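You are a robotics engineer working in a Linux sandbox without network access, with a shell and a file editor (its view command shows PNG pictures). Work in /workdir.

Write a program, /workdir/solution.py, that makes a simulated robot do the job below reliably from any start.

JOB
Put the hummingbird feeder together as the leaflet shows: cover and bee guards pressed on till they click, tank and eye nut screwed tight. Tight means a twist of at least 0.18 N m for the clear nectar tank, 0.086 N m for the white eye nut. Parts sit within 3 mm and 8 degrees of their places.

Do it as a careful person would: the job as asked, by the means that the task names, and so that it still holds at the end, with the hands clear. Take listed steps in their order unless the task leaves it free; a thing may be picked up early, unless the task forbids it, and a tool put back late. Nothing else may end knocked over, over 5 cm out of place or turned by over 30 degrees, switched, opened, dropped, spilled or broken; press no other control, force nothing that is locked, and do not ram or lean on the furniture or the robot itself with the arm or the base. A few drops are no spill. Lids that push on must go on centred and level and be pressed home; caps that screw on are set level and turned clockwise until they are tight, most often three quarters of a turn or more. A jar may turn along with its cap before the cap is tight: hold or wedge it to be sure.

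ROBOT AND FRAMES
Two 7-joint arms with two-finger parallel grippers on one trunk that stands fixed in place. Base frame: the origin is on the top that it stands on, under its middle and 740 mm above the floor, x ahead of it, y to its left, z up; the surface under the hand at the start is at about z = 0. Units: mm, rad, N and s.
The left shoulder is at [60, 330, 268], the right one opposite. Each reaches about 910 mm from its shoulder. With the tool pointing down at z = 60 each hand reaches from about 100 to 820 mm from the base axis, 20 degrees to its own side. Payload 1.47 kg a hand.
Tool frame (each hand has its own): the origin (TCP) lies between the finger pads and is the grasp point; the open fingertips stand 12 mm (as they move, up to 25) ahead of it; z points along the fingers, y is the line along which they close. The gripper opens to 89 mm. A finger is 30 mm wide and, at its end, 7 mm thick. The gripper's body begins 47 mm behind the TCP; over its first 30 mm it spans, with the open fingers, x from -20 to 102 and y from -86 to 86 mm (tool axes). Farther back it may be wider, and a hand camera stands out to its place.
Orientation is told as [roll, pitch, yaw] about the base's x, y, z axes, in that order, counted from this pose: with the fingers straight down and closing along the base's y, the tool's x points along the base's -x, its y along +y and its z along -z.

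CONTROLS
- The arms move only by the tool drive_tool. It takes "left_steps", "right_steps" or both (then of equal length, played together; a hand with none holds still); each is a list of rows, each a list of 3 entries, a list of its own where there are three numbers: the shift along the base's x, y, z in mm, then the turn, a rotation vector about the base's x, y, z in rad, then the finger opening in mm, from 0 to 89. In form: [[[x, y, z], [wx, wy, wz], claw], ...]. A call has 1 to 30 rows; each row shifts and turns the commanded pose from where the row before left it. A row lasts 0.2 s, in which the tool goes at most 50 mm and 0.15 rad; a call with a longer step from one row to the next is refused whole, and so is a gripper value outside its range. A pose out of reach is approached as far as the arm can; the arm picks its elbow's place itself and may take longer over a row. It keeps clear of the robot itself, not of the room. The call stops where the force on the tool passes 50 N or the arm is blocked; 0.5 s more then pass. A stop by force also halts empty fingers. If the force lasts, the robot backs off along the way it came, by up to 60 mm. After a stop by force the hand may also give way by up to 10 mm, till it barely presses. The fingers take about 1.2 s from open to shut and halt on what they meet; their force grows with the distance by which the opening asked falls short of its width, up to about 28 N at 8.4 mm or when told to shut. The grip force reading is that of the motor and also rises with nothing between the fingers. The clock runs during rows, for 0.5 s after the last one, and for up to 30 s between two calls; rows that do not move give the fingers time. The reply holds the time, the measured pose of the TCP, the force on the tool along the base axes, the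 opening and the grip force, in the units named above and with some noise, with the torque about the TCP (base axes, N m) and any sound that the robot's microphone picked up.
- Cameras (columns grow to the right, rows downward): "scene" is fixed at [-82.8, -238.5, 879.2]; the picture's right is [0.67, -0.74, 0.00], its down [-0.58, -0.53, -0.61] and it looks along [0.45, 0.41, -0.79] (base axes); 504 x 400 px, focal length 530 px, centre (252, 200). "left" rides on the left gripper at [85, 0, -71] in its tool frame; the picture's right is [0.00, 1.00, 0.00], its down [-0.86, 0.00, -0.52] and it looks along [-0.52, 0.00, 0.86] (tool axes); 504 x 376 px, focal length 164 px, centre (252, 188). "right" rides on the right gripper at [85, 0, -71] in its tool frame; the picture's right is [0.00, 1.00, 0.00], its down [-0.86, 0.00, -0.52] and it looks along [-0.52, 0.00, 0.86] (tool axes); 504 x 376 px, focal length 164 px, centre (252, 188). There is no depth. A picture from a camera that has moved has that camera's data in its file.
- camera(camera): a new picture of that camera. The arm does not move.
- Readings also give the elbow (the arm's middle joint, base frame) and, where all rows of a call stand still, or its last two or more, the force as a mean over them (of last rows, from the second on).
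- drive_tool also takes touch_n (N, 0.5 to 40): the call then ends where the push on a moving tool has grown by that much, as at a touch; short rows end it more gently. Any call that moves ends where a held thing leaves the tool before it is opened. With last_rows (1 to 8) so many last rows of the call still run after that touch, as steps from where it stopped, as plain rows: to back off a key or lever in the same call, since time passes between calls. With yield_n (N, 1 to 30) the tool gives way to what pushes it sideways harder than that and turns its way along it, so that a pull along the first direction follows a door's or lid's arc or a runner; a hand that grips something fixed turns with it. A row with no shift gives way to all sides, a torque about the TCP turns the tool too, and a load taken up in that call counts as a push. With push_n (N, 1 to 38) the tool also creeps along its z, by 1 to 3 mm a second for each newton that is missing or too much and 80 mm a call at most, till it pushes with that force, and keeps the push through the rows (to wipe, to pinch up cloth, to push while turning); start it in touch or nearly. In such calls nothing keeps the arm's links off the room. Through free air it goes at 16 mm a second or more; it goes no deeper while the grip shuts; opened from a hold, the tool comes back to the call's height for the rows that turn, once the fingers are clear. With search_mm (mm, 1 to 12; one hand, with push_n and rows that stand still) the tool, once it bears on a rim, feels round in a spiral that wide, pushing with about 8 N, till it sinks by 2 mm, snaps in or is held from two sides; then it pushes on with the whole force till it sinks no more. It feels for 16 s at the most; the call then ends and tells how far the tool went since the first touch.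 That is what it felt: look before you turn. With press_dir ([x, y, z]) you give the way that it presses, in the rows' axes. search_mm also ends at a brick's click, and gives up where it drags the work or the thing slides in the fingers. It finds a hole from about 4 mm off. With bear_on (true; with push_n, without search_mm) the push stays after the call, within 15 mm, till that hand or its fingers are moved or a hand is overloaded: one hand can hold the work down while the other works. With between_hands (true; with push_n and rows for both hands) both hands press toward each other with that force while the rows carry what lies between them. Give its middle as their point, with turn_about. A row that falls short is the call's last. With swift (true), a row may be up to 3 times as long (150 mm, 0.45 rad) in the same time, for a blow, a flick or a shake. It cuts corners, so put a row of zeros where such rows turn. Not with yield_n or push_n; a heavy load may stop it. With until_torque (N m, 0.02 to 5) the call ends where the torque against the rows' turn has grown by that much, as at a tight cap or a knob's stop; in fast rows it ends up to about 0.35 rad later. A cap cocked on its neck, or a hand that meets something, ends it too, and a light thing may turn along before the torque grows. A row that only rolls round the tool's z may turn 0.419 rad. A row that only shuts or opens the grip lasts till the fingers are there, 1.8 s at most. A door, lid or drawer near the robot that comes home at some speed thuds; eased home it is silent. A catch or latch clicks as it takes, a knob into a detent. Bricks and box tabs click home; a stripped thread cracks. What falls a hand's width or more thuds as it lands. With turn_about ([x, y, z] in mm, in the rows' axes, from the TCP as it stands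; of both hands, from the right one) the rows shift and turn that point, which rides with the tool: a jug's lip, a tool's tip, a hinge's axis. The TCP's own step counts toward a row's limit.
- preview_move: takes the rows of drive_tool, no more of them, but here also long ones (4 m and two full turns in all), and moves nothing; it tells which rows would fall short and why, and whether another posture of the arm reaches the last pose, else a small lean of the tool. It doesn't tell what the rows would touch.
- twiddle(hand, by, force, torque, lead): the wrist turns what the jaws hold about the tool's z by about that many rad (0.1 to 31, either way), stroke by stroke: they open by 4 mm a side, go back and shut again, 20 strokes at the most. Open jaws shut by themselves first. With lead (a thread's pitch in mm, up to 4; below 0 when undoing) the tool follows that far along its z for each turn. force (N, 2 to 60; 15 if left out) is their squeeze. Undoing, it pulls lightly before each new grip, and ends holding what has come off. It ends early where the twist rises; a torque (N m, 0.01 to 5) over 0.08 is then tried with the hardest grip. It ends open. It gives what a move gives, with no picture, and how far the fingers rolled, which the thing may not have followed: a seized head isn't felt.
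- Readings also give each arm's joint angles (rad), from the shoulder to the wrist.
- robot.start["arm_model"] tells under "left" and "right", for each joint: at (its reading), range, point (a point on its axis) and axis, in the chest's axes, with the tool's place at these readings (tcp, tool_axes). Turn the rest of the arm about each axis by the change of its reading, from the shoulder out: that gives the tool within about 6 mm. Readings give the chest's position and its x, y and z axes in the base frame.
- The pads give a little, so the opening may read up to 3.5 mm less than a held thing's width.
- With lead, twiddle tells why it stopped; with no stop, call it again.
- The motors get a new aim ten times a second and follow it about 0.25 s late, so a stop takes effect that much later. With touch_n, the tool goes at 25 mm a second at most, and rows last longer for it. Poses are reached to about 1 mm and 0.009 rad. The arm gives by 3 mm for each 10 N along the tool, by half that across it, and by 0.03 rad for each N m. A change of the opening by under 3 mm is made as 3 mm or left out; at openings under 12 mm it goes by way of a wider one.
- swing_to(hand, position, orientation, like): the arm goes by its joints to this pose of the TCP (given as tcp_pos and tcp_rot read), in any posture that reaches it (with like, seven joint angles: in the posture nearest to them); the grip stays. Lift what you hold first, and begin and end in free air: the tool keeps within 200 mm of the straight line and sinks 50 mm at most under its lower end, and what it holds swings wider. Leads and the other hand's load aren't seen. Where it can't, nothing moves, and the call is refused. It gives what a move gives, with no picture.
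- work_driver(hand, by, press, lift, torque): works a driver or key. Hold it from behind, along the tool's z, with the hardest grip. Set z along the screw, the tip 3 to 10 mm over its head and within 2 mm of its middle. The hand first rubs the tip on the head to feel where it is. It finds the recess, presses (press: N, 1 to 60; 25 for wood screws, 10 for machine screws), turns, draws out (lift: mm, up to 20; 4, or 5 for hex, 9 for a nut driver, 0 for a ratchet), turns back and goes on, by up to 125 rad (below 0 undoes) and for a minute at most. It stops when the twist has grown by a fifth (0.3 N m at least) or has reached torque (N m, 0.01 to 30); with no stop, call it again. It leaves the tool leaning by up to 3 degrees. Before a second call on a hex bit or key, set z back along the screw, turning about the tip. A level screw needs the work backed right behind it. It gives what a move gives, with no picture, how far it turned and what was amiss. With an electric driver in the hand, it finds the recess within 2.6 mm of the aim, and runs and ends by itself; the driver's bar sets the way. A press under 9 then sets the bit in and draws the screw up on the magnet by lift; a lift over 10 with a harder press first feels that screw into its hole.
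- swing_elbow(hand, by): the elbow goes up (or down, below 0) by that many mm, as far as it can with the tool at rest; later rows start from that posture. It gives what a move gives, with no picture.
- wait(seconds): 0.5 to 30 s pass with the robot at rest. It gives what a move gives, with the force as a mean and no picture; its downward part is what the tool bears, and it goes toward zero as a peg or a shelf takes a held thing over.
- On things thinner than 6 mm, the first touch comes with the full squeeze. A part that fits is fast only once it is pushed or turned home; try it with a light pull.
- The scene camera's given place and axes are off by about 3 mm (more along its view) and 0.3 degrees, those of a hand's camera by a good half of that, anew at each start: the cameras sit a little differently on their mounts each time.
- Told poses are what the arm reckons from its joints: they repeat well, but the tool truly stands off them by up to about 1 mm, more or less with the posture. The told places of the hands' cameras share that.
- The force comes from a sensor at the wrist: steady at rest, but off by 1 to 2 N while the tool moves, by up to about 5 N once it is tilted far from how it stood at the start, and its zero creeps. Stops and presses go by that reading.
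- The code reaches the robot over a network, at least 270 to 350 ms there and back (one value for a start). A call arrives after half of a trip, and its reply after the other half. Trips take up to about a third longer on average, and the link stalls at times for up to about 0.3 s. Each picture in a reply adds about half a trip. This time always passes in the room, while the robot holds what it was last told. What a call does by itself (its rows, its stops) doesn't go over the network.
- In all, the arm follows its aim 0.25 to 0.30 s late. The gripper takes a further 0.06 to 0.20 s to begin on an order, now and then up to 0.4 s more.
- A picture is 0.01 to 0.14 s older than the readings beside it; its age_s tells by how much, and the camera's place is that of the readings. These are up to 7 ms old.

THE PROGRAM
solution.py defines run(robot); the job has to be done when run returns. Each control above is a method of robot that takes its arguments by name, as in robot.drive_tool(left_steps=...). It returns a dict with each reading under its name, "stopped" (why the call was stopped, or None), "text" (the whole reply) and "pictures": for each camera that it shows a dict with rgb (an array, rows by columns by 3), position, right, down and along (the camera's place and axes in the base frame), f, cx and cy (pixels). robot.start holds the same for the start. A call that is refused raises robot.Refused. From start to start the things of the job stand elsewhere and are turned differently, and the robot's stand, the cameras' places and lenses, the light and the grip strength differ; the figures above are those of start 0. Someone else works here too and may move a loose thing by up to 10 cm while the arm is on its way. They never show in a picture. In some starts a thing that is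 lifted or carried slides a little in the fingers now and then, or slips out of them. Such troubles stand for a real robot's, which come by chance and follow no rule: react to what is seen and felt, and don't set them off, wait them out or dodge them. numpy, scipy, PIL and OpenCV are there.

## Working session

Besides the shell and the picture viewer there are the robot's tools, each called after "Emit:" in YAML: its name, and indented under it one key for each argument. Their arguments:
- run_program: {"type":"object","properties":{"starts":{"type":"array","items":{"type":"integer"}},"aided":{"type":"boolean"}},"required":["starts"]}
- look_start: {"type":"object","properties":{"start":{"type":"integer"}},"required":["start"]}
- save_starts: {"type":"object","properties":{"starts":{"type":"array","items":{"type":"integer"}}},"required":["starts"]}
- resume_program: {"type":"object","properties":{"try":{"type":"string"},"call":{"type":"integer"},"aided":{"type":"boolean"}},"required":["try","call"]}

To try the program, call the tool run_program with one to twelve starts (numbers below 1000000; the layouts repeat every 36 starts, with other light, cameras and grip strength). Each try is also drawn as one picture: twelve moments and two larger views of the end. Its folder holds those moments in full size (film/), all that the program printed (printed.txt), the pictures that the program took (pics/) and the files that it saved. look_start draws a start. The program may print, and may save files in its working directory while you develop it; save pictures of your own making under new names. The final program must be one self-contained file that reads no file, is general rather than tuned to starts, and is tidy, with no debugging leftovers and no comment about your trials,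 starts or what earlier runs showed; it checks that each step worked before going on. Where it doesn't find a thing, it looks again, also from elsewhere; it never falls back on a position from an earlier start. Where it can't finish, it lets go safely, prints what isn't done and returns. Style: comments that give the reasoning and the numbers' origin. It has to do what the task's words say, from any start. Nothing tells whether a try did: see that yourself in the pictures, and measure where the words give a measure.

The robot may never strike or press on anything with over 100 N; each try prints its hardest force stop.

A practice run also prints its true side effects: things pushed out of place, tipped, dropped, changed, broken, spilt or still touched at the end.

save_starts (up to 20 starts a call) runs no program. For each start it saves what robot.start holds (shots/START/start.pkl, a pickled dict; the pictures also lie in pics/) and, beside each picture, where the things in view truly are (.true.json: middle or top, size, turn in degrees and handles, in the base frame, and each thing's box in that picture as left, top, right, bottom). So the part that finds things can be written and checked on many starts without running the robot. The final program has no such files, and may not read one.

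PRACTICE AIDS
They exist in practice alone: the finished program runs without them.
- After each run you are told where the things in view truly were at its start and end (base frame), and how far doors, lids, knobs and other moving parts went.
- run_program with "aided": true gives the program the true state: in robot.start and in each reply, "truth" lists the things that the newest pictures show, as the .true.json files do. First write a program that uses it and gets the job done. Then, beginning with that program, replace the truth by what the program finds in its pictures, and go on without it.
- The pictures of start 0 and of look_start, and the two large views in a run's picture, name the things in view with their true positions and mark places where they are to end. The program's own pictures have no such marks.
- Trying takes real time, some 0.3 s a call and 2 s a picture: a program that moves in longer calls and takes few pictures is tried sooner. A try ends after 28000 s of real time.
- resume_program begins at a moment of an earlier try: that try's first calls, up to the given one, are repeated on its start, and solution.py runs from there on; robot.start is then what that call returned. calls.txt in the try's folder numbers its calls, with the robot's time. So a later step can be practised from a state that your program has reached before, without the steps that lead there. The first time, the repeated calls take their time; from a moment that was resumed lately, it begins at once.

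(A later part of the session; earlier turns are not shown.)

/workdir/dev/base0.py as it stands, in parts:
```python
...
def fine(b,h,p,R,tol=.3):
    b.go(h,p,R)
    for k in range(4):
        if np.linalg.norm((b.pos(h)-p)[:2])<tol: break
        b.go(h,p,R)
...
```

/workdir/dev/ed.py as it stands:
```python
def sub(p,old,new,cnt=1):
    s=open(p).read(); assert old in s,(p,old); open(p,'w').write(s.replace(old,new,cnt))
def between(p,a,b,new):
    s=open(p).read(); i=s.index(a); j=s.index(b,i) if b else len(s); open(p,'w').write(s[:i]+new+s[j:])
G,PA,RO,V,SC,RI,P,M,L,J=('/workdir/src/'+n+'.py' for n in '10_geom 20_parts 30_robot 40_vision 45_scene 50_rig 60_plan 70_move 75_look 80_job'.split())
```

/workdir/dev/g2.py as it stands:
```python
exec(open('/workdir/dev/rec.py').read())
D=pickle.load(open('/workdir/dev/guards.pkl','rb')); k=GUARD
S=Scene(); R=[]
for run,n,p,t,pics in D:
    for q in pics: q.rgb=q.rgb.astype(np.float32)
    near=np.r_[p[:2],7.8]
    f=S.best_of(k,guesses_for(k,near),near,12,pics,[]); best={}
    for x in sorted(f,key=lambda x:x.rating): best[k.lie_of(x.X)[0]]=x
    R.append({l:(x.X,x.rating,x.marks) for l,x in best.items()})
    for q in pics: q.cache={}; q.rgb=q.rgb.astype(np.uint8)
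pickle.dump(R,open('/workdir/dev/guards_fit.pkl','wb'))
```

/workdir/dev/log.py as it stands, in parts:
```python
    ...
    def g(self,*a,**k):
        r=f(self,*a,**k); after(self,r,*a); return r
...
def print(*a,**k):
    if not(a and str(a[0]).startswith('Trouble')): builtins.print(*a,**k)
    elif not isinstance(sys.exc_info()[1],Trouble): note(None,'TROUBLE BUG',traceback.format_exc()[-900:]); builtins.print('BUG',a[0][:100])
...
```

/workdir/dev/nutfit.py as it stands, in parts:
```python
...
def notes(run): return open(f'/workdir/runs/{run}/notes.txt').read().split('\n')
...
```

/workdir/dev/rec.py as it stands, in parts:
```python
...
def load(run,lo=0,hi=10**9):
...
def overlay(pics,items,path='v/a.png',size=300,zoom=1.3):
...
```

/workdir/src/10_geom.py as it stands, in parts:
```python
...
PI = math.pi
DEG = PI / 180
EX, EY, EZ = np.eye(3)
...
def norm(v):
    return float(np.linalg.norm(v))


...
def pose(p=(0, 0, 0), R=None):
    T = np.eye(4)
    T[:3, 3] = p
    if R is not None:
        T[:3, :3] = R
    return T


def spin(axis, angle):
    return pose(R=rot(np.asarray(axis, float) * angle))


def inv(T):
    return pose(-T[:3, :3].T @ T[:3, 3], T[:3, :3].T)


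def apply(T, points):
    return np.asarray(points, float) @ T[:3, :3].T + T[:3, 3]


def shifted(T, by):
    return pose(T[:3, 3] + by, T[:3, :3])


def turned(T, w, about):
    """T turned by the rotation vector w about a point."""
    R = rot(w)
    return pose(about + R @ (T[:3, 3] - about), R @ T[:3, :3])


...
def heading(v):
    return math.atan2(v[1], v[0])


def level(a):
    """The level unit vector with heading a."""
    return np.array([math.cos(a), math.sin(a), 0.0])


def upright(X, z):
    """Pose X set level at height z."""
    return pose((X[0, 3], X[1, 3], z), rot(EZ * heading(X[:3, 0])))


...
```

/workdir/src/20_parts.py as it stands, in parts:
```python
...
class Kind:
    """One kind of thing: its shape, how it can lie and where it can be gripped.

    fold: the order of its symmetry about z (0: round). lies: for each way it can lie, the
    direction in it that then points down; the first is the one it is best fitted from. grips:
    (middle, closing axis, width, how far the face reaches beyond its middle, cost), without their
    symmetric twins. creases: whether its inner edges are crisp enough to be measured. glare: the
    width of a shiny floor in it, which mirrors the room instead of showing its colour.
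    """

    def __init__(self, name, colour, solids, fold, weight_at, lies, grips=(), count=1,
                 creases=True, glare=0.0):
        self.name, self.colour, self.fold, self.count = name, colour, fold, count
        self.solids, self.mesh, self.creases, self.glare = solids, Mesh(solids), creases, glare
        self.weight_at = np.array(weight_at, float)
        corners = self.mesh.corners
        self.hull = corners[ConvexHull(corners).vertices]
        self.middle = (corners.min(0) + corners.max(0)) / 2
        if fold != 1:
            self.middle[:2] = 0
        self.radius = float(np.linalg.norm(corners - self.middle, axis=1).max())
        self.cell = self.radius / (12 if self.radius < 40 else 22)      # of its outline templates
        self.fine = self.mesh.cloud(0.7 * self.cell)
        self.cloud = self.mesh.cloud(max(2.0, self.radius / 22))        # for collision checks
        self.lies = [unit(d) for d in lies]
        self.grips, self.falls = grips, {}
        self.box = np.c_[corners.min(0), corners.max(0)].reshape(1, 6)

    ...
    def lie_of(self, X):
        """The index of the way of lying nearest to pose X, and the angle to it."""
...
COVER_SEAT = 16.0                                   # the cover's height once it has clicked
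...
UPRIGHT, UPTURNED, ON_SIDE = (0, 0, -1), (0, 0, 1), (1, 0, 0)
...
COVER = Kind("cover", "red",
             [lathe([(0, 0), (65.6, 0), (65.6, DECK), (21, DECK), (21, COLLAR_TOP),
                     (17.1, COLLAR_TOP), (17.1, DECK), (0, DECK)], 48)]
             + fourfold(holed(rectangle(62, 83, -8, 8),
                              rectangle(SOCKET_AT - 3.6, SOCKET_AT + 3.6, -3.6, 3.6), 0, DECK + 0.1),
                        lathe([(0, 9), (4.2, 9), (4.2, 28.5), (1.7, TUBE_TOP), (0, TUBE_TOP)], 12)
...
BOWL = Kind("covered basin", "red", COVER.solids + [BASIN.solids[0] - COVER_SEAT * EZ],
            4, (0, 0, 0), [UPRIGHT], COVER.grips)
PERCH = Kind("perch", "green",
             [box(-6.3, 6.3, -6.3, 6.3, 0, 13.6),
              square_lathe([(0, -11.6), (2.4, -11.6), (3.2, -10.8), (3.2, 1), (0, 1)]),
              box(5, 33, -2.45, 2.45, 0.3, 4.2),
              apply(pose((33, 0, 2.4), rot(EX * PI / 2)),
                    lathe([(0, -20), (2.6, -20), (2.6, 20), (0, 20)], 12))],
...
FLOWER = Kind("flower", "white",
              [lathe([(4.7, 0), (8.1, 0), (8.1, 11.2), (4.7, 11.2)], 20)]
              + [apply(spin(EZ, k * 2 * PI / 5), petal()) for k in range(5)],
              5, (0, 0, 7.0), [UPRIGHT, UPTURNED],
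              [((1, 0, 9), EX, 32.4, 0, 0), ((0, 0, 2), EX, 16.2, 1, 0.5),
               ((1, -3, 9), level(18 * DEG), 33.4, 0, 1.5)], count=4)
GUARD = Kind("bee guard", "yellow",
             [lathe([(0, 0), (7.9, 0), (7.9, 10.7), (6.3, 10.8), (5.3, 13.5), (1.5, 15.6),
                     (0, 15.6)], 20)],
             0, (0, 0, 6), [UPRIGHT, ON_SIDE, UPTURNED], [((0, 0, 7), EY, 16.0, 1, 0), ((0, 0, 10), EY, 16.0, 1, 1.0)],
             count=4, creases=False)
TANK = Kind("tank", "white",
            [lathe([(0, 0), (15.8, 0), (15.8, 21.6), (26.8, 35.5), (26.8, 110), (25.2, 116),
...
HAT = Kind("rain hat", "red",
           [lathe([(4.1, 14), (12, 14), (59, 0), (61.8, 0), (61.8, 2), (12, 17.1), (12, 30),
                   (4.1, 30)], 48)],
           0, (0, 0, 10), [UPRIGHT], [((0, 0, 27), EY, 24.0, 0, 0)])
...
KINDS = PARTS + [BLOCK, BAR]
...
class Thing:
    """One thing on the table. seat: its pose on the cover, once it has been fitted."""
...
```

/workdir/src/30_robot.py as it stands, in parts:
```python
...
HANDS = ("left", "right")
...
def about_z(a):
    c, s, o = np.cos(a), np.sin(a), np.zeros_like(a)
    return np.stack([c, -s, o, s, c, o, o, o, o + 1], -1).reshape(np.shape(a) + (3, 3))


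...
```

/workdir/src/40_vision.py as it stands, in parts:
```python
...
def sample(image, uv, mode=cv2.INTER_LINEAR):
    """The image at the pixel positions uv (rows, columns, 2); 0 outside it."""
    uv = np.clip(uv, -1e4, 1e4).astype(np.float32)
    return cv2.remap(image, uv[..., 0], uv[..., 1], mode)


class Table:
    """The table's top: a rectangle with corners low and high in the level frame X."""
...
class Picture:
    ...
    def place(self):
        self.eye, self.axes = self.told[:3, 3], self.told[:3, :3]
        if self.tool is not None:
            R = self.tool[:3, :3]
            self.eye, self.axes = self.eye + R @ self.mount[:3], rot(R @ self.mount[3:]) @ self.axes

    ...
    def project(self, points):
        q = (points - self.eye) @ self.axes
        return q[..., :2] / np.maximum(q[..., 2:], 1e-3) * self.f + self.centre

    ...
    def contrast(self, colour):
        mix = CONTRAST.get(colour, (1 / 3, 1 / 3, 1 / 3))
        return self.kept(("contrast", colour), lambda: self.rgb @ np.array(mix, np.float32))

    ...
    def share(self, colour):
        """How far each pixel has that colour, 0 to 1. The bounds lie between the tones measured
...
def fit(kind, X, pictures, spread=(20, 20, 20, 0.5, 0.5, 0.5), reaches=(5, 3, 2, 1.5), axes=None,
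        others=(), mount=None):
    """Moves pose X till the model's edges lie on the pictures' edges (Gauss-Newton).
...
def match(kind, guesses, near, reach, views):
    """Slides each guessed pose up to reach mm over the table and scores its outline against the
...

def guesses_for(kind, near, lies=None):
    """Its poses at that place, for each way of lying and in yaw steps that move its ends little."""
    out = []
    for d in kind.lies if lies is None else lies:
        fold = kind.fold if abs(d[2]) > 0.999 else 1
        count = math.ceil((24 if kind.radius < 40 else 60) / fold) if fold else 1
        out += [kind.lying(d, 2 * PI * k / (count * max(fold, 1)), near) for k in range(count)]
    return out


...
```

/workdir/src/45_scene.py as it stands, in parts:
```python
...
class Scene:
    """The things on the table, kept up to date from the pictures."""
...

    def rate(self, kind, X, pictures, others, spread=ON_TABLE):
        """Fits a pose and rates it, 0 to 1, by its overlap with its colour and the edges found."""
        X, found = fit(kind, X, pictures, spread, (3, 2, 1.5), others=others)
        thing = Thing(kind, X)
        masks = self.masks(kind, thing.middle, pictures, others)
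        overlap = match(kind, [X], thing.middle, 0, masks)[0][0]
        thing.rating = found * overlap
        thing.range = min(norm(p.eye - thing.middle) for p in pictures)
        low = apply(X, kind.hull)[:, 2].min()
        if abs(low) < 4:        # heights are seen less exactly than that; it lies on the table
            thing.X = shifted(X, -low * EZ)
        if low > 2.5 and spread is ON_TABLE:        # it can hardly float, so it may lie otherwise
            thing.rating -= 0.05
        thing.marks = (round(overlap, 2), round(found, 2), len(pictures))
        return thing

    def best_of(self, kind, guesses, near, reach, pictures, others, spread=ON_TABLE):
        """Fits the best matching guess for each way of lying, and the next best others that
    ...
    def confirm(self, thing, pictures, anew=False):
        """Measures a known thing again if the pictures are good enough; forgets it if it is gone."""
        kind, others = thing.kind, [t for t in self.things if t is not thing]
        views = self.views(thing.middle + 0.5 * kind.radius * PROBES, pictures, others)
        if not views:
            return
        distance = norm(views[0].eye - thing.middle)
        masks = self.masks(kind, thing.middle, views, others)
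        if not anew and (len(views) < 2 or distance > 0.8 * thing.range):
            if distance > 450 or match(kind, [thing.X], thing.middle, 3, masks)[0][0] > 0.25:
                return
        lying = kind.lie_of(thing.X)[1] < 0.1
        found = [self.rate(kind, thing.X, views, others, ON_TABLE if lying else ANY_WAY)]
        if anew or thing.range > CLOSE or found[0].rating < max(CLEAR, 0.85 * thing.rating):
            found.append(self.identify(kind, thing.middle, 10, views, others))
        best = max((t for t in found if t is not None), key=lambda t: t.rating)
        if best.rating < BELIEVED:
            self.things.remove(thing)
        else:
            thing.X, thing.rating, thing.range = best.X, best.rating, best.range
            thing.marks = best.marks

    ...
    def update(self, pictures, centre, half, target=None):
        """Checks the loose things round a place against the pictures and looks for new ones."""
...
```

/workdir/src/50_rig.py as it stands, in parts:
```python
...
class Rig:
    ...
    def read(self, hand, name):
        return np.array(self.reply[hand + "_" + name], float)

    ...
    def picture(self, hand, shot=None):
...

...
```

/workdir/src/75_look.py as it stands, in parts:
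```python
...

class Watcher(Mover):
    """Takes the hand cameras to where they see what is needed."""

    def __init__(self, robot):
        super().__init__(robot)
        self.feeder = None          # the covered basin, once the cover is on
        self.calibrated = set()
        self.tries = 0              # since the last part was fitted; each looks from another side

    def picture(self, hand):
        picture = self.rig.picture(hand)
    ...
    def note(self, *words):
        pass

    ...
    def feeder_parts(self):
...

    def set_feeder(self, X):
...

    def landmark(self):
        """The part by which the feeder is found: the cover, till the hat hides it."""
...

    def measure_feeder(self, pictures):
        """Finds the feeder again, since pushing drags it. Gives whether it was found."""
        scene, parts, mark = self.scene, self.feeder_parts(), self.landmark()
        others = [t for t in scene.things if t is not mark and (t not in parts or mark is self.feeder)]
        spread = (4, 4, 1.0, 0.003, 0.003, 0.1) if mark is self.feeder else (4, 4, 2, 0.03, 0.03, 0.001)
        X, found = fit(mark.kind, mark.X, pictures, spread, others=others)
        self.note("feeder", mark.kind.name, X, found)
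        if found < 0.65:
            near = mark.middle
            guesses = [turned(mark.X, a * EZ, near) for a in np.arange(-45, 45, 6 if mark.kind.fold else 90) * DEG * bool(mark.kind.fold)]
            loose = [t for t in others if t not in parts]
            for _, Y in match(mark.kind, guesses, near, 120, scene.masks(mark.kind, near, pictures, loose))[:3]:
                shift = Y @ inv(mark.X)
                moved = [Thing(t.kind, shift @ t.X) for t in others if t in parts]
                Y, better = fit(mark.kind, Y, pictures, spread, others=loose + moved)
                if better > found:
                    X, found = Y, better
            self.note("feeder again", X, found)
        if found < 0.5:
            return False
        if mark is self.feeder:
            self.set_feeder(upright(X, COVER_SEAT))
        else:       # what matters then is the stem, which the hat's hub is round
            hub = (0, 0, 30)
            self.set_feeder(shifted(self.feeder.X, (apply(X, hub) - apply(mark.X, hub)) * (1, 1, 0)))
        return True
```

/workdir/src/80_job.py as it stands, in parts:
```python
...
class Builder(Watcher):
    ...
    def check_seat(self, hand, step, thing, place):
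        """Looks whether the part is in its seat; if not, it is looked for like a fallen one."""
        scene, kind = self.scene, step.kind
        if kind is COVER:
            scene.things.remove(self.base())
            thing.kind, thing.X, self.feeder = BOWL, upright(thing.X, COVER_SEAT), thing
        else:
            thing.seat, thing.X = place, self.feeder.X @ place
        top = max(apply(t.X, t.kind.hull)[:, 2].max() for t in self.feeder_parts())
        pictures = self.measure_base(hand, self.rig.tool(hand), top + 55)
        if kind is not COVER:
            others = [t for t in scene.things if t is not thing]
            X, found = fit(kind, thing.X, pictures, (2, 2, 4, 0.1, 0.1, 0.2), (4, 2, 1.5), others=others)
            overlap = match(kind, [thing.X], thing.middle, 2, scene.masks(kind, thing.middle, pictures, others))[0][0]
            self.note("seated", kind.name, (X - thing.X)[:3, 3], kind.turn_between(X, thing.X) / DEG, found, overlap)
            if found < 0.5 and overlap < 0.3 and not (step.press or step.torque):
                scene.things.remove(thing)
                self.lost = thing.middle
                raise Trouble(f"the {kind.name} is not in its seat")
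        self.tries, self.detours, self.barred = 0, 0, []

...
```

```bash
cd /workdir && cat > /tmp/e.py <<'E'
exec(open('dev/ed.py').read())
sub(PA,'''    width of a shiny floor in it, which mirrors the room instead of showing its colour.
    """
''','''    width of a shiny floor in it, which mirrors the room instead of showing its colour. bore: the
    radius of a hole in its underside that looks dark.
    """
''')
sub(PA,"creases=True, glare=0.0):","creases=True, glare=0.0, bore=0.0):")
sub(PA,"        self.weight_at = np.array(weight_at, float)\n","        self.weight_at, self.bore = np.array(weight_at, float), bore\n")
sub(PA,'''             0, (0, 0, 6), [UPRIGHT, ON_SIDE, UPTURNED], [((0, 0, 7), EY, 16.0, 1, 0), ((0, 0, 10), EY, 16.0, 1, 1.0)],
             count=4, creases=False)''','''             0, (0, 0, 6), [UPRIGHT, ON_SIDE, UPTURNED],
             [((0, 0, 7), EY, 16.0, 1, 0), ((0, 0, 10), EY, 16.0, 1, 1.0)],
             count=4, creases=False, bore=4.6)''')
sub(V,'''def guesses_for(kind''','''def shading_error(kind, X, picture):
    """How far the brightness of its middle is from what pose X foretells. Against its rim, the
    middle has about 0.85, but only 0.13 where the camera looks into the bore."""
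    core, rim = (kind.middle + size * (kind.fine - kind.middle) for size in (0.35, 0.8))
    eye = apply(inv(X), picture.eye)
    underside = eye + (core - eye) * eye[2] / (eye[2] - core[:, 2:])
    in_bore = (eye[2] < 0) & (np.linalg.norm(underside[:, :2], axis=1) < kind.bore)
    core, rim = (sample(picture.contrast(None), picture.project(apply(X, points))[None])
                 for points in (core, rim))
    return abs(core.mean() / max(np.percentile(rim, 80), 1) - 0.85 + 0.72 * in_bore.mean())


def guesses_for(kind''')
sub(SC,'''        thing.marks = (round(overlap''','''        if kind.bore:       # its outline is much the same either way up, and it is seldom upturned
            errors = np.array([shading_error(kind, X, picture) for picture in pictures])
            thing.rating -= 0.4 * np.maximum(errors - 0.2, 0).mean() + 0.1 * (X[2, 2] < -0.9)
        thing.marks = (round(overlap''')
E
python3 /tmp/e.py && python3 dev/g2.py && cat > dev/g5.py <<'E'
exec(open('/workdir/dev/rec.py').read())
R=pickle.load(open('/workdir/dev/guards_fit.pkl','rb')); k=GUARD
UP=set(range(104,113))|{118}|set(range(124,129)); SIDE={83,117,119,129,130}
for i,r in enumerate(R):
    tr=2 if i in UP else 1 if i in SIDE else 0
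    m=r[tr][1]-max([x[1] for l,x in r.items() if l!=tr],default=0) if tr in r else -9
    if m<0.08 or tr: print(i,'T',tr,f'{m:.2f}',{l:round(x[1],2) for l,x in sorted(r.items())})
E
python3 dev/g5.py; timeout 400 python3 dev/lies.py guard | tail -20
```

```text
10 T 0 0.08 {0: np.float64(0.8), 1: np.float64(0.64), 2: np.float64(0.72)}
12 T 0 0.03 {0: np.float64(0.75), 1: np.float64(0.72), 2: np.float64(0.64)}
13 T 0 0.05 {0: np.float64(0.71), 1: np.float64(0.67), 2: np.float64(0.54)}
15 T 0 0.07 {0: np.float64(0.73), 1: np.float64(0.62), 2: np.float64(0.66)}
17 T 0 0.04 {0: np.float64(0.72), 1: np.float64(0.68), 2: np.float64(0.62)}
18 T 0 0.08 {0: np.float64(0.69), 1: np.float64(0.61), 2: np.float64(0.47)}
21 T 0 0.04 {0: np.float64(0.73), 1: np.float64(0.69), 2: np.float64(0.61)}
27 T 0 0.07 {0: np.float64(0.65), 1: np.float64(0.58), 2: np.float64(0.53)}
33 T 0 0.04 {0: np.float64(0.78), 1: np.float64(0.74), 2: np.float64(0.59)}
34 T 0 0.01 {0: np.float64(0.86), 1: np.float64(0.85), 2: np.float64(0.7)}
36 T 0 0.07 {0: np.float64(0.75), 1: np.float64(0.63), 2: np.float64(0.69)}
40 T 0 0.05 {0: np.float64(0.7), 1: np.float64(0.65), 2: np.float64(0.63)}
42 T 0 0.07 {0: np.float64(0.79), 1: np.float64(0.73), 2: np.float64(0.67)}
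46 T 0 0.08 {0: np.float64(0.85), 1: np.float64(0.7), 2: np.float64(0.78)}
49 T 0 0.01 {0: np.float64(0.8), 1: np.float64(0.62), 2: np.float64(0.78)}
50 T 0 0.06 {0: np.float64(0.71), 1: np.float64(0.64), 2: np.float64(0.55)}
55 T 0 0.08 {0: np.float64(0.76), 1: np.float64(0.69), 2: np.float64(0.68)}
83 T 1 0.09 {0: np.float64(0.69), 1: np.float64(0.78), 2: np.float64(0.5)}
95 T 0 0.06 {0: np.float64(0.74), 1: np.float64(0.57), 2: np.float64(0.69)}
104 T 2 -0.06 {0: np.float64(0.22), 1: np.float64(0.34), 2: np.float64(0.28)}
105 T 2 0.17 {0: np.float64(0.59), 1: np.float64(0.56), 2: np.float64(0.76)}
106 T 2 0.16 {0: np.float64(0.58), 1: np.float64(0.56), 2: np.float64(0.74)}
107 T 2 0.15 {0: np.float64(0.61), 1: np.float64(0.54), 2: np.float64(0.76)}
108 T 2 0.16 {0: np.float64(0.57), 1: np.float64(0.52), 2: np.float64(0.74)}
109 T 2 0.16 {0: np.float64(0.61), 1: np.float64(0.57), 2: np.float64(0.77)}
110 T 2 0.16 {0: np.float64(0.58), 1: np.float64(0.56), 2: np.float64(0.74)}
111 T 2 0.17 {0: np.float64(0.59), 1: np.float64(0.59), 2: np.float64(0.76)}
112 T 2 0.16 {0: np.float64(0.59), 1: np.float64(0.55), 2: np.float64(0.75)}
117 T 1 0.09 {0: np.float64(0.61), 1: np.float64(0.7), 2: np.float64(0.44)}
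118 T 2 0.12 {0: np.float64(0.62), 1: np.float64(0.51), 2: np.float64(0.74)}
119 T 1 0.01 {0: np.float64(0.81), 1: np.float64(0.81), 2: np.float64(0.68)}
124 T 2 0.03 {0: np.float64(0.62), 1: np.float64(0.64), 2: np.float64(0.67)}
125 T 2 0.14 {0: np.float64(0.65), 1: np.float64(0.61), 2: np.float64(0.79)}
126 T 2 0.13 {0: np.float64(0.68), 1: np.float64(0.57), 2: np.float64(0.81)}
127 T 2 0.14 {0: np.float64(0.64), 1: np.float64(0.59), 2: np.float64(0.79)}
128 T 2 0.14 {0: np.float64(0.64), 1: np.float64(0.59), 2: np.float64(0.78)}
129 T 1 0.06 {0: np.float64(0.48), 1: np.float64(0.54), 2: np.float64(0.32)}
130 T 1 0.26 {0: np.float64(0.57), 1: np.float64(0.83), 2: np.float64(0.35)}
bee guard 0 (172, 61) r0.7/w16/0>0 seat
bee guard 0 (450, -450) r0.7/w16/0>0 seat
bee guard 0 (600, 100) l0.7/w16/0>0 seat
bee guard 1 (172, 61) r3.9/w16/0>58 [0] l0.7/w16/0>0 seat
bee guard 1 (450, -450) r4.0/w16/0>58 [0] l0.7/w16/0>0 seat
bee guard 1 (600, 100) l3.9/w16/0>58 [0] r0.7/w16/0>0 seat
bee guard 2 (172, 61) r8.6/w16/15>58 [1] l4.1/w16/6>58 [0] r0.7/w16/0>0 seat
bee guard 2 (450, -450) r8.3/w16/52>18 [1] l4.2/w16/6>58 [0] r0.7/w16/0>0 seat
bee guard 2 (600, 100) l8.2/w16/52>18 [1] r4.1/w16/6>58 [0] l0.7/w16/0>0 seat
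```

```bash
cd /workdir && cat > dev/g6.py <<'E'
exec(open('/workdir/dev/rec.py').read())
D=pickle.load(open('/workdir/dev/guards.pkl','rb')); k=GUARD; S=Scene(); ims=[]
for i in (83,117,119,129,130):
    run,n,p,t,pics=D[i]
    for q in pics: q.rgb=q.rgb.astype(np.float32)
    near=np.r_[p[:2],7.8]
    f=sorted(S.best_of(k,guesses_for(k,near),near,12,pics,[]),key=lambda t:-t.rating); X=f[0].X
    Y=turned(X,PI*EZ,f[0].middle); g=S.rate(k,Y,pics,[])
    print(i,[(k.lie_of(t.X)[0],round(heading(t.X[:3,2])/DEG),round(float(t.rating),2)) for t in f],'reversed',round(float(g.rating),2))
    ims.append(overlay(pics,[(k,X)],None,200,0.8))
ims.append(ims[0]*0)
cv2.imwrite('v/a.png',np.concatenate([np.concatenate(ims[:3],1),np.concatenate(ims[3:],1)]))
E
python3 dev/g6.py
```

```text
83 [(1, -163, 0.78), (0, 40, 0.69), (1, -62, 0.58), (2, -134, 0.5)] reversed 0.45
117 [(1, 94, 0.7), (1, 113, 0.64), (0, -9, 0.61), (2, -178, 0.44)] reversed 0.54
119 [(1, -146, 0.81), (0, 54, 0.81), (1, 33, 0.69), (2, -127, 0.68)] reversed 0.62
129 [(1, -120, 0.54), (0, 101, 0.48), (1, -44, 0.44), (2, -75, 0.32)] reversed 0.25
130 [(1, -135, 0.83), (1, 77, 0.63), (0, -78, 0.57), (2, 180, 0.35)] reversed 0.58
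```

View /workdir/v/a.png

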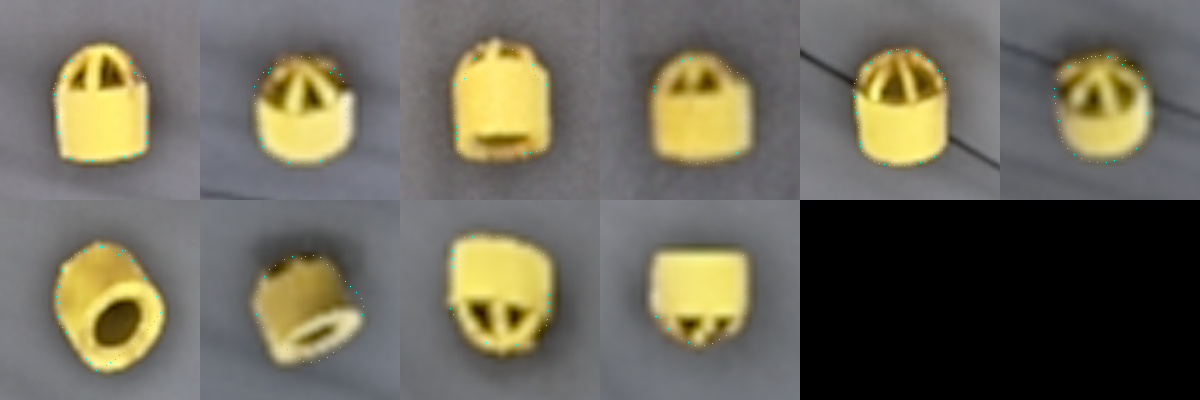

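```bash
cd /workdir && cat > /tmp/e.py <<'E'
exec(open('dev/ed.py').read())
sub(PA,"[UPRIGHT, ON_SIDE, UPTURNED],\n             [((0, 0, 7)","[UPRIGHT, ON_SIDE, UPTURNED, (0.73, 0, 0.68)],\n             [((0, 0, 7)")
sub(SC,"0.1 * (X[2, 2] < -0.9)","0.1 * (X[2, 2] < -0.5)")
E
python3 /tmp/e.py && python3 dev/g2.py && sed -i 's/SIDE={83,117,119,129,130}/SIDE={83,117,119,130}/; s/1 if i in SIDE else 0/1 if i in SIDE else 3 if i==129 else 0/; s/round(x\[1\],2)/round(float(x[1]),2)/; s/m<0.08 or tr/m<0.06 or tr in (1,3)/' dev/g5.py && python3 dev/g5.py; timeout 400 python3 dev/lies.py guard | tail -20
```

```text
12 T 0 0.03 {0: 0.75, 1: 0.72, 2: 0.64, 3: 0.45}
17 T 0 0.04 {0: 0.72, 1: 0.68, 2: 0.62, 3: 0.37}
33 T 0 0.04 {0: 0.78, 1: 0.74, 2: 0.59, 3: 0.5}
34 T 0 0.01 {0: 0.86, 1: 0.85, 2: 0.7, 3: 0.68}
40 T 0 0.05 {0: 0.7, 1: 0.65, 2: 0.63, 3: 0.45}
49 T 0 0.01 {0: 0.8, 1: 0.52, 2: 0.78, 3: 0.51}
83 T 1 0.09 {0: 0.69, 1: 0.78, 2: 0.5, 3: 0.41}
95 T 0 0.06 {0: 0.74, 1: 0.57, 2: 0.69, 3: 0.39}
104 T 2 -0.15 {0: 0.22, 1: 0.34, 2: 0.28, 3: 0.43}
117 T 1 0.09 {0: 0.61, 1: 0.7, 2: 0.44, 3: 0.52}
119 T 1 -0.12 {0: 0.81, 1: 0.69, 2: 0.68, 3: 0.5}
124 T 2 0.03 {0: 0.62, 1: 0.64, 2: 0.67, 3: 0.56}
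129 T 3 0.20 {0: 0.48, 1: 0.44, 2: 0.32, 3: 0.68}
130 T 1 0.26 {0: 0.57, 1: 0.83, 2: 0.35, 3: 0.55}
bee guard 0 (172, 61) r0.7/w16/0>0 seat
bee guard 0 (450, -450) r0.7/w16/0>0 seat
bee guard 0 (600, 100) l0.7/w16/0>0 seat
bee guard 1 (172, 61) r3.9/w16/0>58 [0] l0.7/w16/0>0 seat
bee guard 1 (450, -450) r4.0/w16/0>58 [0] l0.7/w16/0>0 seat
bee guard 1 (600, 100) l3.9/w16/0>58 [0] r0.7/w16/0>0 seat
bee guard 2 (172, 61) l5.6/w16/7>40 [3] l5.8/w16/7>25 [1] l4.1/w16/6>58 [0] r0.7/w16/0>0 seat
bee guard 2 (450, -450) r5.6/w16/7>40 [3] r5.8/w16/7>25 [1] r4.1/w16/6>58 [0] l0.7/w16/0>0 seat
bee guard 2 (600, 100) r5.6/w16/7>40 [3] r5.8/w16/7>26 [1] l4.2/w16/6>58 [0] r0.7/w16/0>0 seat
bee guard 3 (172, 61) l5.4/w16/20>10 [1] r4.1/w16/6>58 [0] l0.7/w16/0>0 seat
bee guard 3 (450, -450) r5.5/w16/5>38 [1] l4.1/w16/6>58 [0] r0.7/w16/0>0 seat
bee guard 3 (600, 100) r5.4/w16/13>14 [1] l4.2/w16/6>58 [0] r0.7/w16/0>0 seat
```

```bash
cd /workdir && cat > /tmp/e.py <<'E'
exec(open('dev/ed.py').read())
sub(PA,"[UPRIGHT, ON_SIDE, UPTURNED, (0.73, 0, 0.68)],","[UPRIGHT, ON_SIDE, UPTURNED],")
E
python3 /tmp/e.py; cut -c1-190 runs/034_start19/notes.txt | sed -n 1,200p | grep -v -E "held|inspect|twist|tighten" | sed -n 18,100p
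```

```text
#146 261s feeder covered basin [276.6 127.9  16.4] yaw -39.8 tilt 0.1 0.96
#149 267s touch perch [-0.69  0.31  0.17]
#156 273s feeder covered basin [276.6 127.9  16.4] yaw -39.8 tilt 0.0 0.89
#156 274s seated perch [0.11 0.23 0.63] 2.74 0.99 0.63
#156 274s ===== perch try 1
#156 274s plan perch [433.1 180.7  12. ] yaw -142.3 tilt 20.5 right Seat cost 1.10 w 13.0 lean 21>0 to [229.  70.  28.]
#161 278s plan perch [432.9 180.8  11.9] yaw -142.3 tilt 20.4 right Seat cost 1.09 w 13.0 lean 20>0 to [229.  70.  28.]
#172 289s feeder covered basin [276.5 127.9  16.3] yaw -39.7 tilt 0.0 0.86
#179 299s touch perch [ 0.72  0.5  -0.01]
#185 305s feeder covered basin [277.7 128.7  16.3] yaw -39.8 tilt 0.0 0.87
#185 305s seated perch [0.96 0.36 3.18] 4.35 0.94 0.64
#185 305s ===== perch try 1
#185 305s plan perch [178.7 -16.1  11.7] yaw -91.3 tilt 19.8 right Seat cost 1.51 w 13.0 lean 12>8 to [335.  81.  28.]
#191 311s plan perch [179.2 -15.9  11.7] yaw -89.6 tilt 19.3 right Seat cost 1.45 w 13.0 lean 12>8 to [335.  81.  28.]
#202 323s feeder covered basin [277.5 128.5  16.2] yaw -39.8 tilt 0.1 0.95
#209 333s touch perch [-0.12 -0.    0.15]
#215 339s feeder covered basin [277.3 128.   16.5] yaw -39.0 tilt 0.1 0.92
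#215 339s seated perch [-1.06  0.39  3.78] 4.53 0.91 0.72
#215 339s ===== perch try 1
#215 339s plan perch [ 442.4 -318.2   11.9] yaw 37.8 tilt 20.3 right Seat cost 1.00 w 13.0 lean 20>0 to [219. 175.  28.]
#221 346s plan perch [ 442.  -320.3   11.7] yaw 37.9 tilt 19.7 right Seat cost 0.99 w 13.0 lean 20>0 to [219. 175.  28.]
#239 365s feeder covered basin [277.3 127.8  16.6] yaw -39.1 tilt 0.1 0.95
#243 371s touch perch [ 0.51  0.39 12.06]
#246 391s after search [-8.89 -2.51  1.66]
#253 398s feeder covered basin [274.7 133.   16.6] yaw -42.6 tilt 0.1 0.70
#253 407s seated perch [1.46 2.42 4.73] 12.76 0.36 0.16
#253 407s TROUBLE the perch is not in its seat
#258 425s ===== perch try 2
#258 431s plan perch [314.8 197.2  28. ] yaw 54.5 tilt 0.9 right Spot cost 2.39 w 5.2 lean 1>1 to [ 565. -360.   12.]
#264 451s plan perch [314.4 196.8  28.9] yaw 54.3 tilt 1.6 right Spot cost 2.37 w 5.2 lean 2>1 to [ 565. -360.   12.]
#288 483s ===== perch try 3
#288 489s plan perch [234.6  68.3  28.1] yaw -120.0 tilt 2.5 right Spot cost 2.46 w 5.2 lean 2>5 to [ 386. -436.   12.]
#293 502s plan perch [235.   69.1  30.3] yaw -121.0 tilt 3.6 right Spot cost 2.32 w 5.2 lean 4>1 to [ 386. -436.   12.]
#311 528s ===== perch try 4
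#311 528s plan perch [210.2 173.6  27.8] yaw 148.2 tilt 3.1 right Seat cost 1.13 w 13.0 lean 3>0 to [219. 184.  28.]
#318 538s plan perch [210.5 173.2  29.2] yaw 148.4 tilt 4.9 right Seat cost 1.00 w 13.0 lean 5>0 to [219. 184.  28.]
#331 550s feeder covered basin [274.6 133.6  16.7] yaw -40.5 tilt 0.1 0.71
#335 556s touch perch [-0.13  1.01  0.69]
#342 563s feeder covered basin [273.9 132.9  16.3] yaw -41.4 tilt 0.1 0.71
#342 566s seated perch [ 1.34  0.22 -1.09] 2.41 0.23 0.35
#342 566s ===== flower try 1
#342 567s plan flower [200.1 269.4   0. ] yaw 38.7 tilt 0.1 right Seat cost 1.75 w 32.4 lean 15>15 to [244.  98.  28.]
#348 577s plan flower [200.4 269.6   0. ] yaw 38.3 tilt 0.1 right Seat cost 1.74 w 32.4 lean 15>15 to [244.  98.  28.]
#357 586s TROUBLE the grip on the flower failed
#357 586s ===== flower try 2
#357 587s plan flower [200.4 269.6   0. ] yaw 38.3 tilt 0.1 right Seat cost 1.76 w 32.4 lean 15>15 to [244.  98.  28.]
#363 604s plan flower [134.6 263.6   0.1] yaw 31.3 tilt 0.6 right Spot cost 3.58 w 32.4 lean 46>45 to [ 520. -480.    0.]
#370 623s plan flower [134.6 263.5   0.1] yaw 31.6 tilt 0.5 right Spot cost 3.56 w 32.4 lean 45>45 to [ 520. -480.    0.]
#397 680s ===== flower try 3
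#397 680s plan flower [ 431.5 -112.1    0.1] yaw -2.5 tilt 0.5 right Seat cost 0.62 w 32.4 lean 1>0 to [304. 167.  28.]
#402 686s plan flower [ 432.  -112.6    0.1] yaw -2.6 tilt 0.4 right Seat cost 0.62 w 32.4 lean 0>0 to [304. 167.  28.]
#414 700s feeder covered basin [274.  133.   16.3] yaw -41.7 tilt 0.1 0.71
#416 713s touch flower [ 0.45  1.07 19.17]
#419 747s after search [ 3.25 -0.93 15.17]
#420 749s pull -0.10
#426 756s feeder covered basin [273.9 140.9  16.5] yaw -40.2 tilt 0.0 0.71
#431 773s touch flower [ 0.44  0.95 19.17]
#434 785s after search [-0.46 -3.25 13.87]
#435 787s pull -0.20
#441 794s feeder covered basin [276.5 146.4  16.5] yaw -41.2 tilt 0.0 0.72
#443 810s touch flower [ 0.21  0.37 18.87]
#446 843s after search [ 2.21 -2.53 14.27]
#447 845s pull -0.20
#459 861s ===== flower try 4
#459 861s plan flower [380.7 -19.6   0.1] yaw -45.1 tilt 0.1 right Seat cost 0.62 w 32.4 lean 0>0 to [307. 181.  28.]
#463 865s plan flower [380.5 -20.    0. ] yaw 26.5 tilt 0.1 right Seat cost 0.62 w 32.4 lean 0>0 to [307. 181.  28.]
#478 878s feeder covered basin [279.4 153.3  16.4] yaw -40.3 tilt 0.0 0.67
#481 893s touch flower [ 0.53  0.32 18.92]
#484 904s after search [ 4.43 -2.18 11.82]
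#485 905s pull 0.50
#491 912s feeder covered basin [283.7 158.5  16.1] yaw -41.6 tilt 0.1 0.65
#494 925s touch flower [ 0.04  0.64 19.12]
#497 938s after search [ 3.04 -2.46 11.62]
#498 940s pull 0.40
#504 946s feeder covered basin [288.7 162.7  16.6] yaw -40.8 tilt 0.0 0.70
#507 960s touch flower [ 0.04  0.75 18.72]
#510 996s after search [ 5.44 -0.05 14.82]
#511 999s pull 0.00
#522 1018s ===== flower try 5
#522 1018s plan flower [420.2  39.5  -0.1] yaw -45.0 tilt 0.3 right Seat cost 0.62 w 32.4 lean 0>0 to [319. 197.  28.]
#526 1025s plan flower [420.4  39.5   0. ] yaw 26.5 tilt 0.2 right Seat cost 0.62 w 32.4 lean 0>0 to [319. 197.  28.]
#539 1038s feeder covered basin [289.5 169.6  16.3] yaw -39.3 tilt 0.1 0.43
#539 1039s feeder again [289.7 171.4  16. ] yaw -31.2 tilt 0.0 0.93
```

```bash
cd /workdir && cat > /tmp/e.py <<'E'
exec(open('dev/ed.py').read())
s=open(L).read()
i=s.index("    def measure_feeder(self, pictures):")
s=s[:i]+'''    def turn_of_feeder(self, X, pictures, loose):
        """The turn from pose X at which its lugs, perches and flowers lie best on their colours.
        Its edges show no more than about 3 degrees of turn."""
        angles = np.arange(-45, 45) * DEG
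        marks = [(COVER, LUGS)] + [(t.kind, apply(t.seat, t.kind.fine))
                                   for t in self.feeder_parts() if t.kind in (PERCH, FLOWER)]
        scores = -0.1 * np.abs(angles)       # where nothing shows, it hasn't turned
        for kind, points in marks:
            places = apply(X, points @ about_z(-angles))
            for picture, usable in self.scene.masks(kind, places[45].mean(0), pictures, loose):
                scores += sample(picture.share(kind.colour) * usable, picture.project(places)).mean(1)
        return angles[scores.argmax()]

    def fit_feeder(self, X, pictures):
        """Fits the cover's pose, beginning at X. Gives the share of outline found, and the pose."""
        parts, mark = self.feeder_parts(), self.landmark()
        loose = [t for t in self.scene.things if t not in parts]

        def fitted(X):
            if mark is self.feeder:
                seated = [Thing(t.kind, X @ t.seat) for t in parts if t is not mark]
                Y, found = fit(BOWL, X, pictures, (4, 4, 1, 0.003, 0.003, 0.1), others=loose + seated)
                return found, upright(Y, COVER_SEAT)
            # What matters under the hat is the stem, which the hat's hub is round.
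            Y, found = fit(HAT, X @ mark.seat, pictures, (4, 4, 2, 0.03, 0.03, 0.001), others=loose)
            return found, shifted(X, apply(Y - X @ mark.seat, (0, 0, 30)) * (1, 1, 0))

        found, X = fitted(X)
        turn = self.turn_of_feeder(X, pictures, loose)
        again = fitted(X @ spin(EZ, turn)) if abs(turn) > 1.5 * DEG else (found, X)
        self.note("feeder", mark.kind.name, X, found, "turn", turn / DEG, *again)
        return again if again[0] > found - 0.02 else (found, X)

    def measure_feeder(self, pictures):
        """Finds the feeder again, since pushing drags and turns it. Gives whether it was found."""
        scene, mark = self.scene, self.landmark()
        found, X = self.fit_feeder(self.feeder.X, pictures)
        if found < 0.8:
            loose = [t for t in scene.things if t not in self.feeder_parts()]
            masks = scene.masks(mark.kind, mark.middle, pictures, loose)
            Y = match(mark.kind, [mark.X], mark.middle, 120, masks)[0][1]
            afar = self.fit_feeder(Y @ inv(mark.X) @ self.feeder.X, pictures)
            found, X = max((found, X), afar, key=lambda pair: pair[0])
        if found < 0.5:
            return False
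        self.set_feeder(X)
        # A perch only stands in its socket; one that has been knocked out is to be fitted again.
        for perch in [t for t in self.feeder_parts() if t.kind is PERCH]:
            others = [t for t in scene.things if t is not perch]
            views = scene.views(apply(perch.X, PERCH.hull), pictures, others)
            self.note("perch", len(views), views and scene.overlap(perch, views, 3))
            if len(views) > 1 and scene.overlap(perch, views, 3) < 0.12:
                scene.things.remove(perch)
        return True
'''
s=s.replace('''

class Watcher(Mover):''','''LUGS = COVER.fine[np.linalg.norm(COVER.fine[:, :2], axis=1) > 68]


class Watcher(Mover):''')
open(L,'w').write(s)
sub(SC,'''    def rate(self, kind''','''    def overlap(self, thing, pictures, reach):
        """How well a known thing's outline lies on its colour, within reach of its place."""
        others = [t for t in self.things if t is not thing]
        masks = self.masks(thing.kind, thing.middle, pictures, others)
        return match(thing.kind, [thing.X], thing.middle, reach, masks)[0][0]

    def rate(self, kind''')
sub(SC,'''        masks = self.masks(kind, thing.middle, views, others)
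        if not anew and''','''        if not anew and''')
sub(SC,"match(kind, [thing.X], thing.middle, 3, masks)[0][0] > 0.25","self.overlap(thing, views, 3) > 0.25")
sub(J,"overlap = match(kind, [thing.X], thing.middle, 2, scene.masks(kind, thing.middle, pictures, others))[0][0]","overlap = scene.overlap(thing, pictures, 2)")
E
python3 /tmp/e.py; sed -n 1,16p src/75_look.py
cat > dev/f1.py <<'E'
exec(open('/workdir/dev/rec.py').read())
import re,random
class Up(pickle.Unpickler):
    def persistent_load(s,n): return next(k for k in KINDS+[BOWL] if k.name==n)
def state(w,path):
    d,sc,things,fi,mounts,asked,reply=Up(open(path,'rb')).load()
    w.scene.__dict__.update(sc); w.scene.things=[]; w.scene.table=Table(**sc['table'])
    for t in things: x=Thing(t['kind'],t['X']); x.__dict__.update(t); w.scene.things.append(x)
    w.feeder=None if fi is None else w.scene.things[fi]
    for h in HANDS: w.rig.mounts[h][:]=mounts[h]
rng=np.random.default_rng(1); mode=sys.argv[1]
for d in sorted(sum((glob.glob(f'/workdir/runs/{a}*') for a in sys.argv[2:]),[])):
    # the states saved right after a check_seat: their last two pictures show the feeder, no load in the hand
    ks=[int(n) for n in re.findall(r'#(\d+) \d+s seated',open(d+'/notes.txt').read()) if os.path.exists(f'{d}/state_{n}.pkl')]
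    if not ks: continue
    w,P=load(d.split('/')[-1],ks[0]-8,ks[-1]); print(d[-11:],end=' ')
    for n in ks:
        state(w,f'{d}/state_{n}.pkl'); pics=[P[i] for i in sorted(i for i in P if n-6<=i<=n)[-2:]]
        for p in pics: p.table=w.scene.table; p.place()
        X0=w.feeder.X.copy(); N=[]; w.note=lambda *a:N.append(a)
        if mode=='p':
            s=rng.choice([3,10,60]); w.set_feeder(shifted(X0@spin(EZ,rng.uniform(-30,30)*DEG*rng.choice([.3,1])),s*level(rng.uniform(0,7))))
        ok=w.measure_feeder(pics); E_=inv(X0)@w.feeder.X
        print(f"@{n}{'H' if w.landmark().kind is HAT else ''}",'' if ok else 'LOST',f"{norm(E_[:2,3]):.1f}/{heading(E_[:3,0])/DEG:.0f}",end=' ')
        if mode=='s': print('t%d'%N[0][5],'['+' '.join(f"{a[2]:.1f}"[1:] if a[1]>1 else '-' for a in N if a[0]=='perch')+']',end=' ')
        for p in pics: p.cache={}
    print(flush=True)
E
timeout 550 python3 dev/f1.py s 034 033_start1[2-5]
```

```text
# ======================================================================================
# Looking
# ======================================================================================

# Azimuth from the shoulder (degrees, toward the arm's own side), radius and outward lean. The
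# upright views cover the table up to the arm's foot, the leaning ones all that it can reach.
SURVEY = ((55, 380, 0), (55, 540, 0.5), (5, 540, 0.5), (5, 380, 0), (-45, 380, 0), (-45, 540, 0.5))
LUGS = COVER.fine[np.linalg.norm(COVER.fine[:, :2], axis=1) > 68]


class Watcher(Mover):
    """Takes the hand cameras to where they see what is needed."""

    def __init__(self, robot):
033_start12 @133  0.0/0 t0 [-] @162  0.0/0 t0 [- .7] @197  0.0/0 t0 [.7 .6 -] @227  0.0/-0 t0 [- .7 .7 .6] @252  0.0/-0 t0 [- .7 .7 .6] @283  0.0/-0 t0 [.7 .6 - .6] @314  0.0/0 t0 [- .7 - .6] @343  0.0/-0 t0 [.7 .7 - .7] @434  0.1/-1 t0 [- .7 .7 .6] @461  0.0/0 t0 [- .7 .7 .6] @547  0.0/-0 t0 [.7 .7 - .6] @583  0.0/-0 t0 [.7 .7 - .7] @720  0.0/-0 t0 [- .6 - .7] @749H  0.0/0 t0 [- .6 .5 -] @783H  0.0/0 t0 [- .6 .5 -] 
033_start14 @114  0.0/-0 t0 [-] @144  0.0/0 t0 [- .7] @178  0.0/-0 t0 [.7 .7 -] @206  0.0/0 t0 [.7 .7 .7 -] @237  0.0/0 t0 [- .7 .7 .7] @263  0.0/-0 t0 [- .7 .7 .7] @292  0.0/0 t0 [.7 .7 - .7] @320  0.0/-0 t0 [.7 .7 - .7] @361  0.3/0 t0 [- .7 .7 .7] @407  0.0/0 t0 [- .7 .7 .7] @438  0.0/0 t0 [.7 .7 - .7] @467  0.0/-0 t0 [.7 .7 - .7] @591  0.1/-10 t-11 [.7 .7 - .5] @622H  0.0/-10 t-10 [- - .6 .7] @651H  0.1/-11 t-11 [- - .5 .7] 
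033_start15 @163  0.0/-0 t0 [.7] @195  0.0/-0 t0 [.7 -] @229  0.0/0 t0 [.7 .7 -] @259  0.0/0 t0 [.7 .7 - .7] @290  0.0/-0 t0 [.7 .7 - .7] @324  0.0/0 t0 [.7 .7 - .7] @354  0.0/0 t0 [- .7 .7 .7] @382  0.0/0 t0 [- .7 .7 .7] @412  0.0/0 t0 [.7 .7 - .7] @452  0.0/-0 t0 [.7 - .7 .7] @492  0.0/0 t0 [.7 .7 - .7] @541  0.0/-0 t0 [- .7 .7 .7] @666  0.0/1 t0 [.6 .6 .6 .7] @700H  0.0/-0 t0 [- .6 .7 -] @775H  0.1/2 t2 [- - .7 -] 
034_start13 @120  0.0/-0 t0 [-] @147  0.0/0 t0 [.7 -] @180  0.0/-0 t0 [.7 .7 -] @236  0.0/0 t0 [.7 .5 - .7] @263  0.0/0 t0 [- .7 .7 .7] @292  0.0/0 t0 [- .7 .7 .7] @321  0.0/-0 t0 [.7 - .6 .6] @370  0.0/0 t0 [.6 .7 - .7] @400  0.0/-0 t0 [.7 .6 - .7] @444  0.0/-0 t0 [.7 .7 - .7] @485  0.0/0 t0 [- .6 .7 .6] @513  0.0/0 t0 [- .7 .6 .6] @609  0.1/0 t0 [- .7 .7 -] @641H  0.0/0 t0 [.7 - - -] @670H  0.0/0 t0 [- - - -] 
034_start16 @126  0.0/0 t0 [-] @161  0.0/0 t0 [.7 -] @192  0.0/0 t0 [.7 .7 -] @219  0.0/-0 t0 [- .6 .7 .6] @248  0.0/0 t0 [- .6 .6 .6] @276  0.0/-0 t0 [- .6 .6 .6] @309  0.0/0 t0 [.7 .6 - .6] @344  0.0/-0 t0 [.7 - .6 .6] @379  0.0/0 t0 [- .7 .6 .6] @410  0.0/0 t0 [- .7 .6 .6] @438  0.0/-0 t0 [.7 - .6 .6] @487  0.0/-0 t0 [.7 - .6 .6] @584  0.1/-0 t0 [.7 - .6 .6] @611H  0.0/0 t0 [- .4 .7 -] @637H  0.0/0 t1 [- .4 .6 -] 
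034_start19 @156  0.0/0 t0 [-] @185  0.0/0 t0 [- .6] @215  0.0/-0 t0 [.7 .7 .7] @342  0.0/9 t9 [.0 .0 .6 -] @550  0.0/-0 t0 [- .0 .7 .1] @583  0.0/-0 t0 [- .0 .7 .0] @611  0.0/0 t0 [.0 .0 .7 -] @638  0.0/-0 t0 [.0 .0 .6 -] @669  0.0/-0 t0 [- .0 .7 .0] @704  0.0/0 t0 [.0 .0 .7 -] @736  0.0/-0 t0 [- .0 .7 .0] @767  0.0/-0 t0 [.0 .0 - .0] @893  0.1/-0 t0 [.0 .0 - .0] @926H  0.0/-0 t1 [- .0 .7 -] @956H  0.1/31 t31 [- - .0 .2] 
/034_start2 @125  0.0/0 t0 [-] @159  0.0/-0 t0 [.6 -] @221  0.0/-0 t0 [.7 .7 .6] @257  0.0/0 t0 [.7 .7 .7 -] @289  0.0/0 t0 [.7 .7 .6 -] @321  0.0/0 t0 [- .7 .7 -] @348  0.0/0 t0 [.7 .7 .6 -] @374  0.0/0 t0 [- .7 .7 -] @403  0.0/-0 t0 [.7 .7 .7 -] @446  0.0/0 t0 [- .7 .7 -] 
034_start21 @134  0.0/-0 t0 [.7] @164  0.0/-0 t0 [.7 .6] @197  0.0/-0 t0 [.7 .6 -] @227  0.0/-0 t0 [.7 .8 .7 -] @254  0.0/0 t0 [.7 .7 - .8] @280  0.0/-0 t0 [.6 .7 .8 -] @328  0.0/0 t0 [.7 .7 - .7] @364  0.0/0 t0 [- .7 .7 .6] @436  0.0/-0 t0 [- .7 .8 .7] @479  0.0/-0 t0 [- .7 .8 .7] @507  0.0/-0 t0 [.7 .6 - .7] @640  0.0/0 t0 [.7 .7 - .7] @762  0.1/1 t0 [- .6 .7 -] @793H  0.0/0 t0 [.6 - - .5] @820H  0.1/0 t0 [.6 - - .5] 
/034_start4 @175  0.0/-0 t0 [.8] @235  0.0/-0 t0 [.7 -] @265  0.0/-0 t0 [.8 - .7] @299  0.0/-0 t0 [.7 .8 .9 -] @324  0.0/0 t0 [.8 - .7 .8] @358  0.0/0 t0 [.7 - .7 .6] @387  0.0/-0 t0 [.7 .7 .7 -] @417  0.0/-0 t0 [.7 .7 .7 -] @457  0.0/-0 t0 [.7 - .7 .7] @497  0.0/0 t0 [.7 - .7 .7] @915  0.0/-0 t0 [.7 .7 .7 .0] @945  0.0/-0 t0 [.6 .6 .7 -] @1105  0.1/-0 t0 [.7 - - .3] @1139H  0.0/-0 t0 [- .7 - -] @1170H  0.0/-0 t0 [- .8 - -] 
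/034_start9 @128  0.0/-0 t0 [-] @159  0.0/-0 t0 [.7 -] @214  0.0/0 t0 [.7 .6 -] @246  0.0/0 t0 [- .7 .7 .6] @271  0.0/0 t0 [- .7 .7 .7] @302  0.0/0 t0 [- .7 .7 .7] @328  0.0/-0 t0 [.7 - .6 .7] @389  0.0/0 t0 [.7 .5 - .7] @432  0.0/0 t0 [.7 .6 - .7] @459  0.0/0 t0 [.7 .6 - .7] @489  0.0/0 t0 [- .7 .7 .6] @532  0.0/-0 t0 [- .7 .6 .7] @622  0.2/-10 t-11 [.7 .6 .7 .7] @653H  0.0/-12 t-12 [.7 - - -] @682H  0.0/-11 t-11 [.7 - - -] 
```

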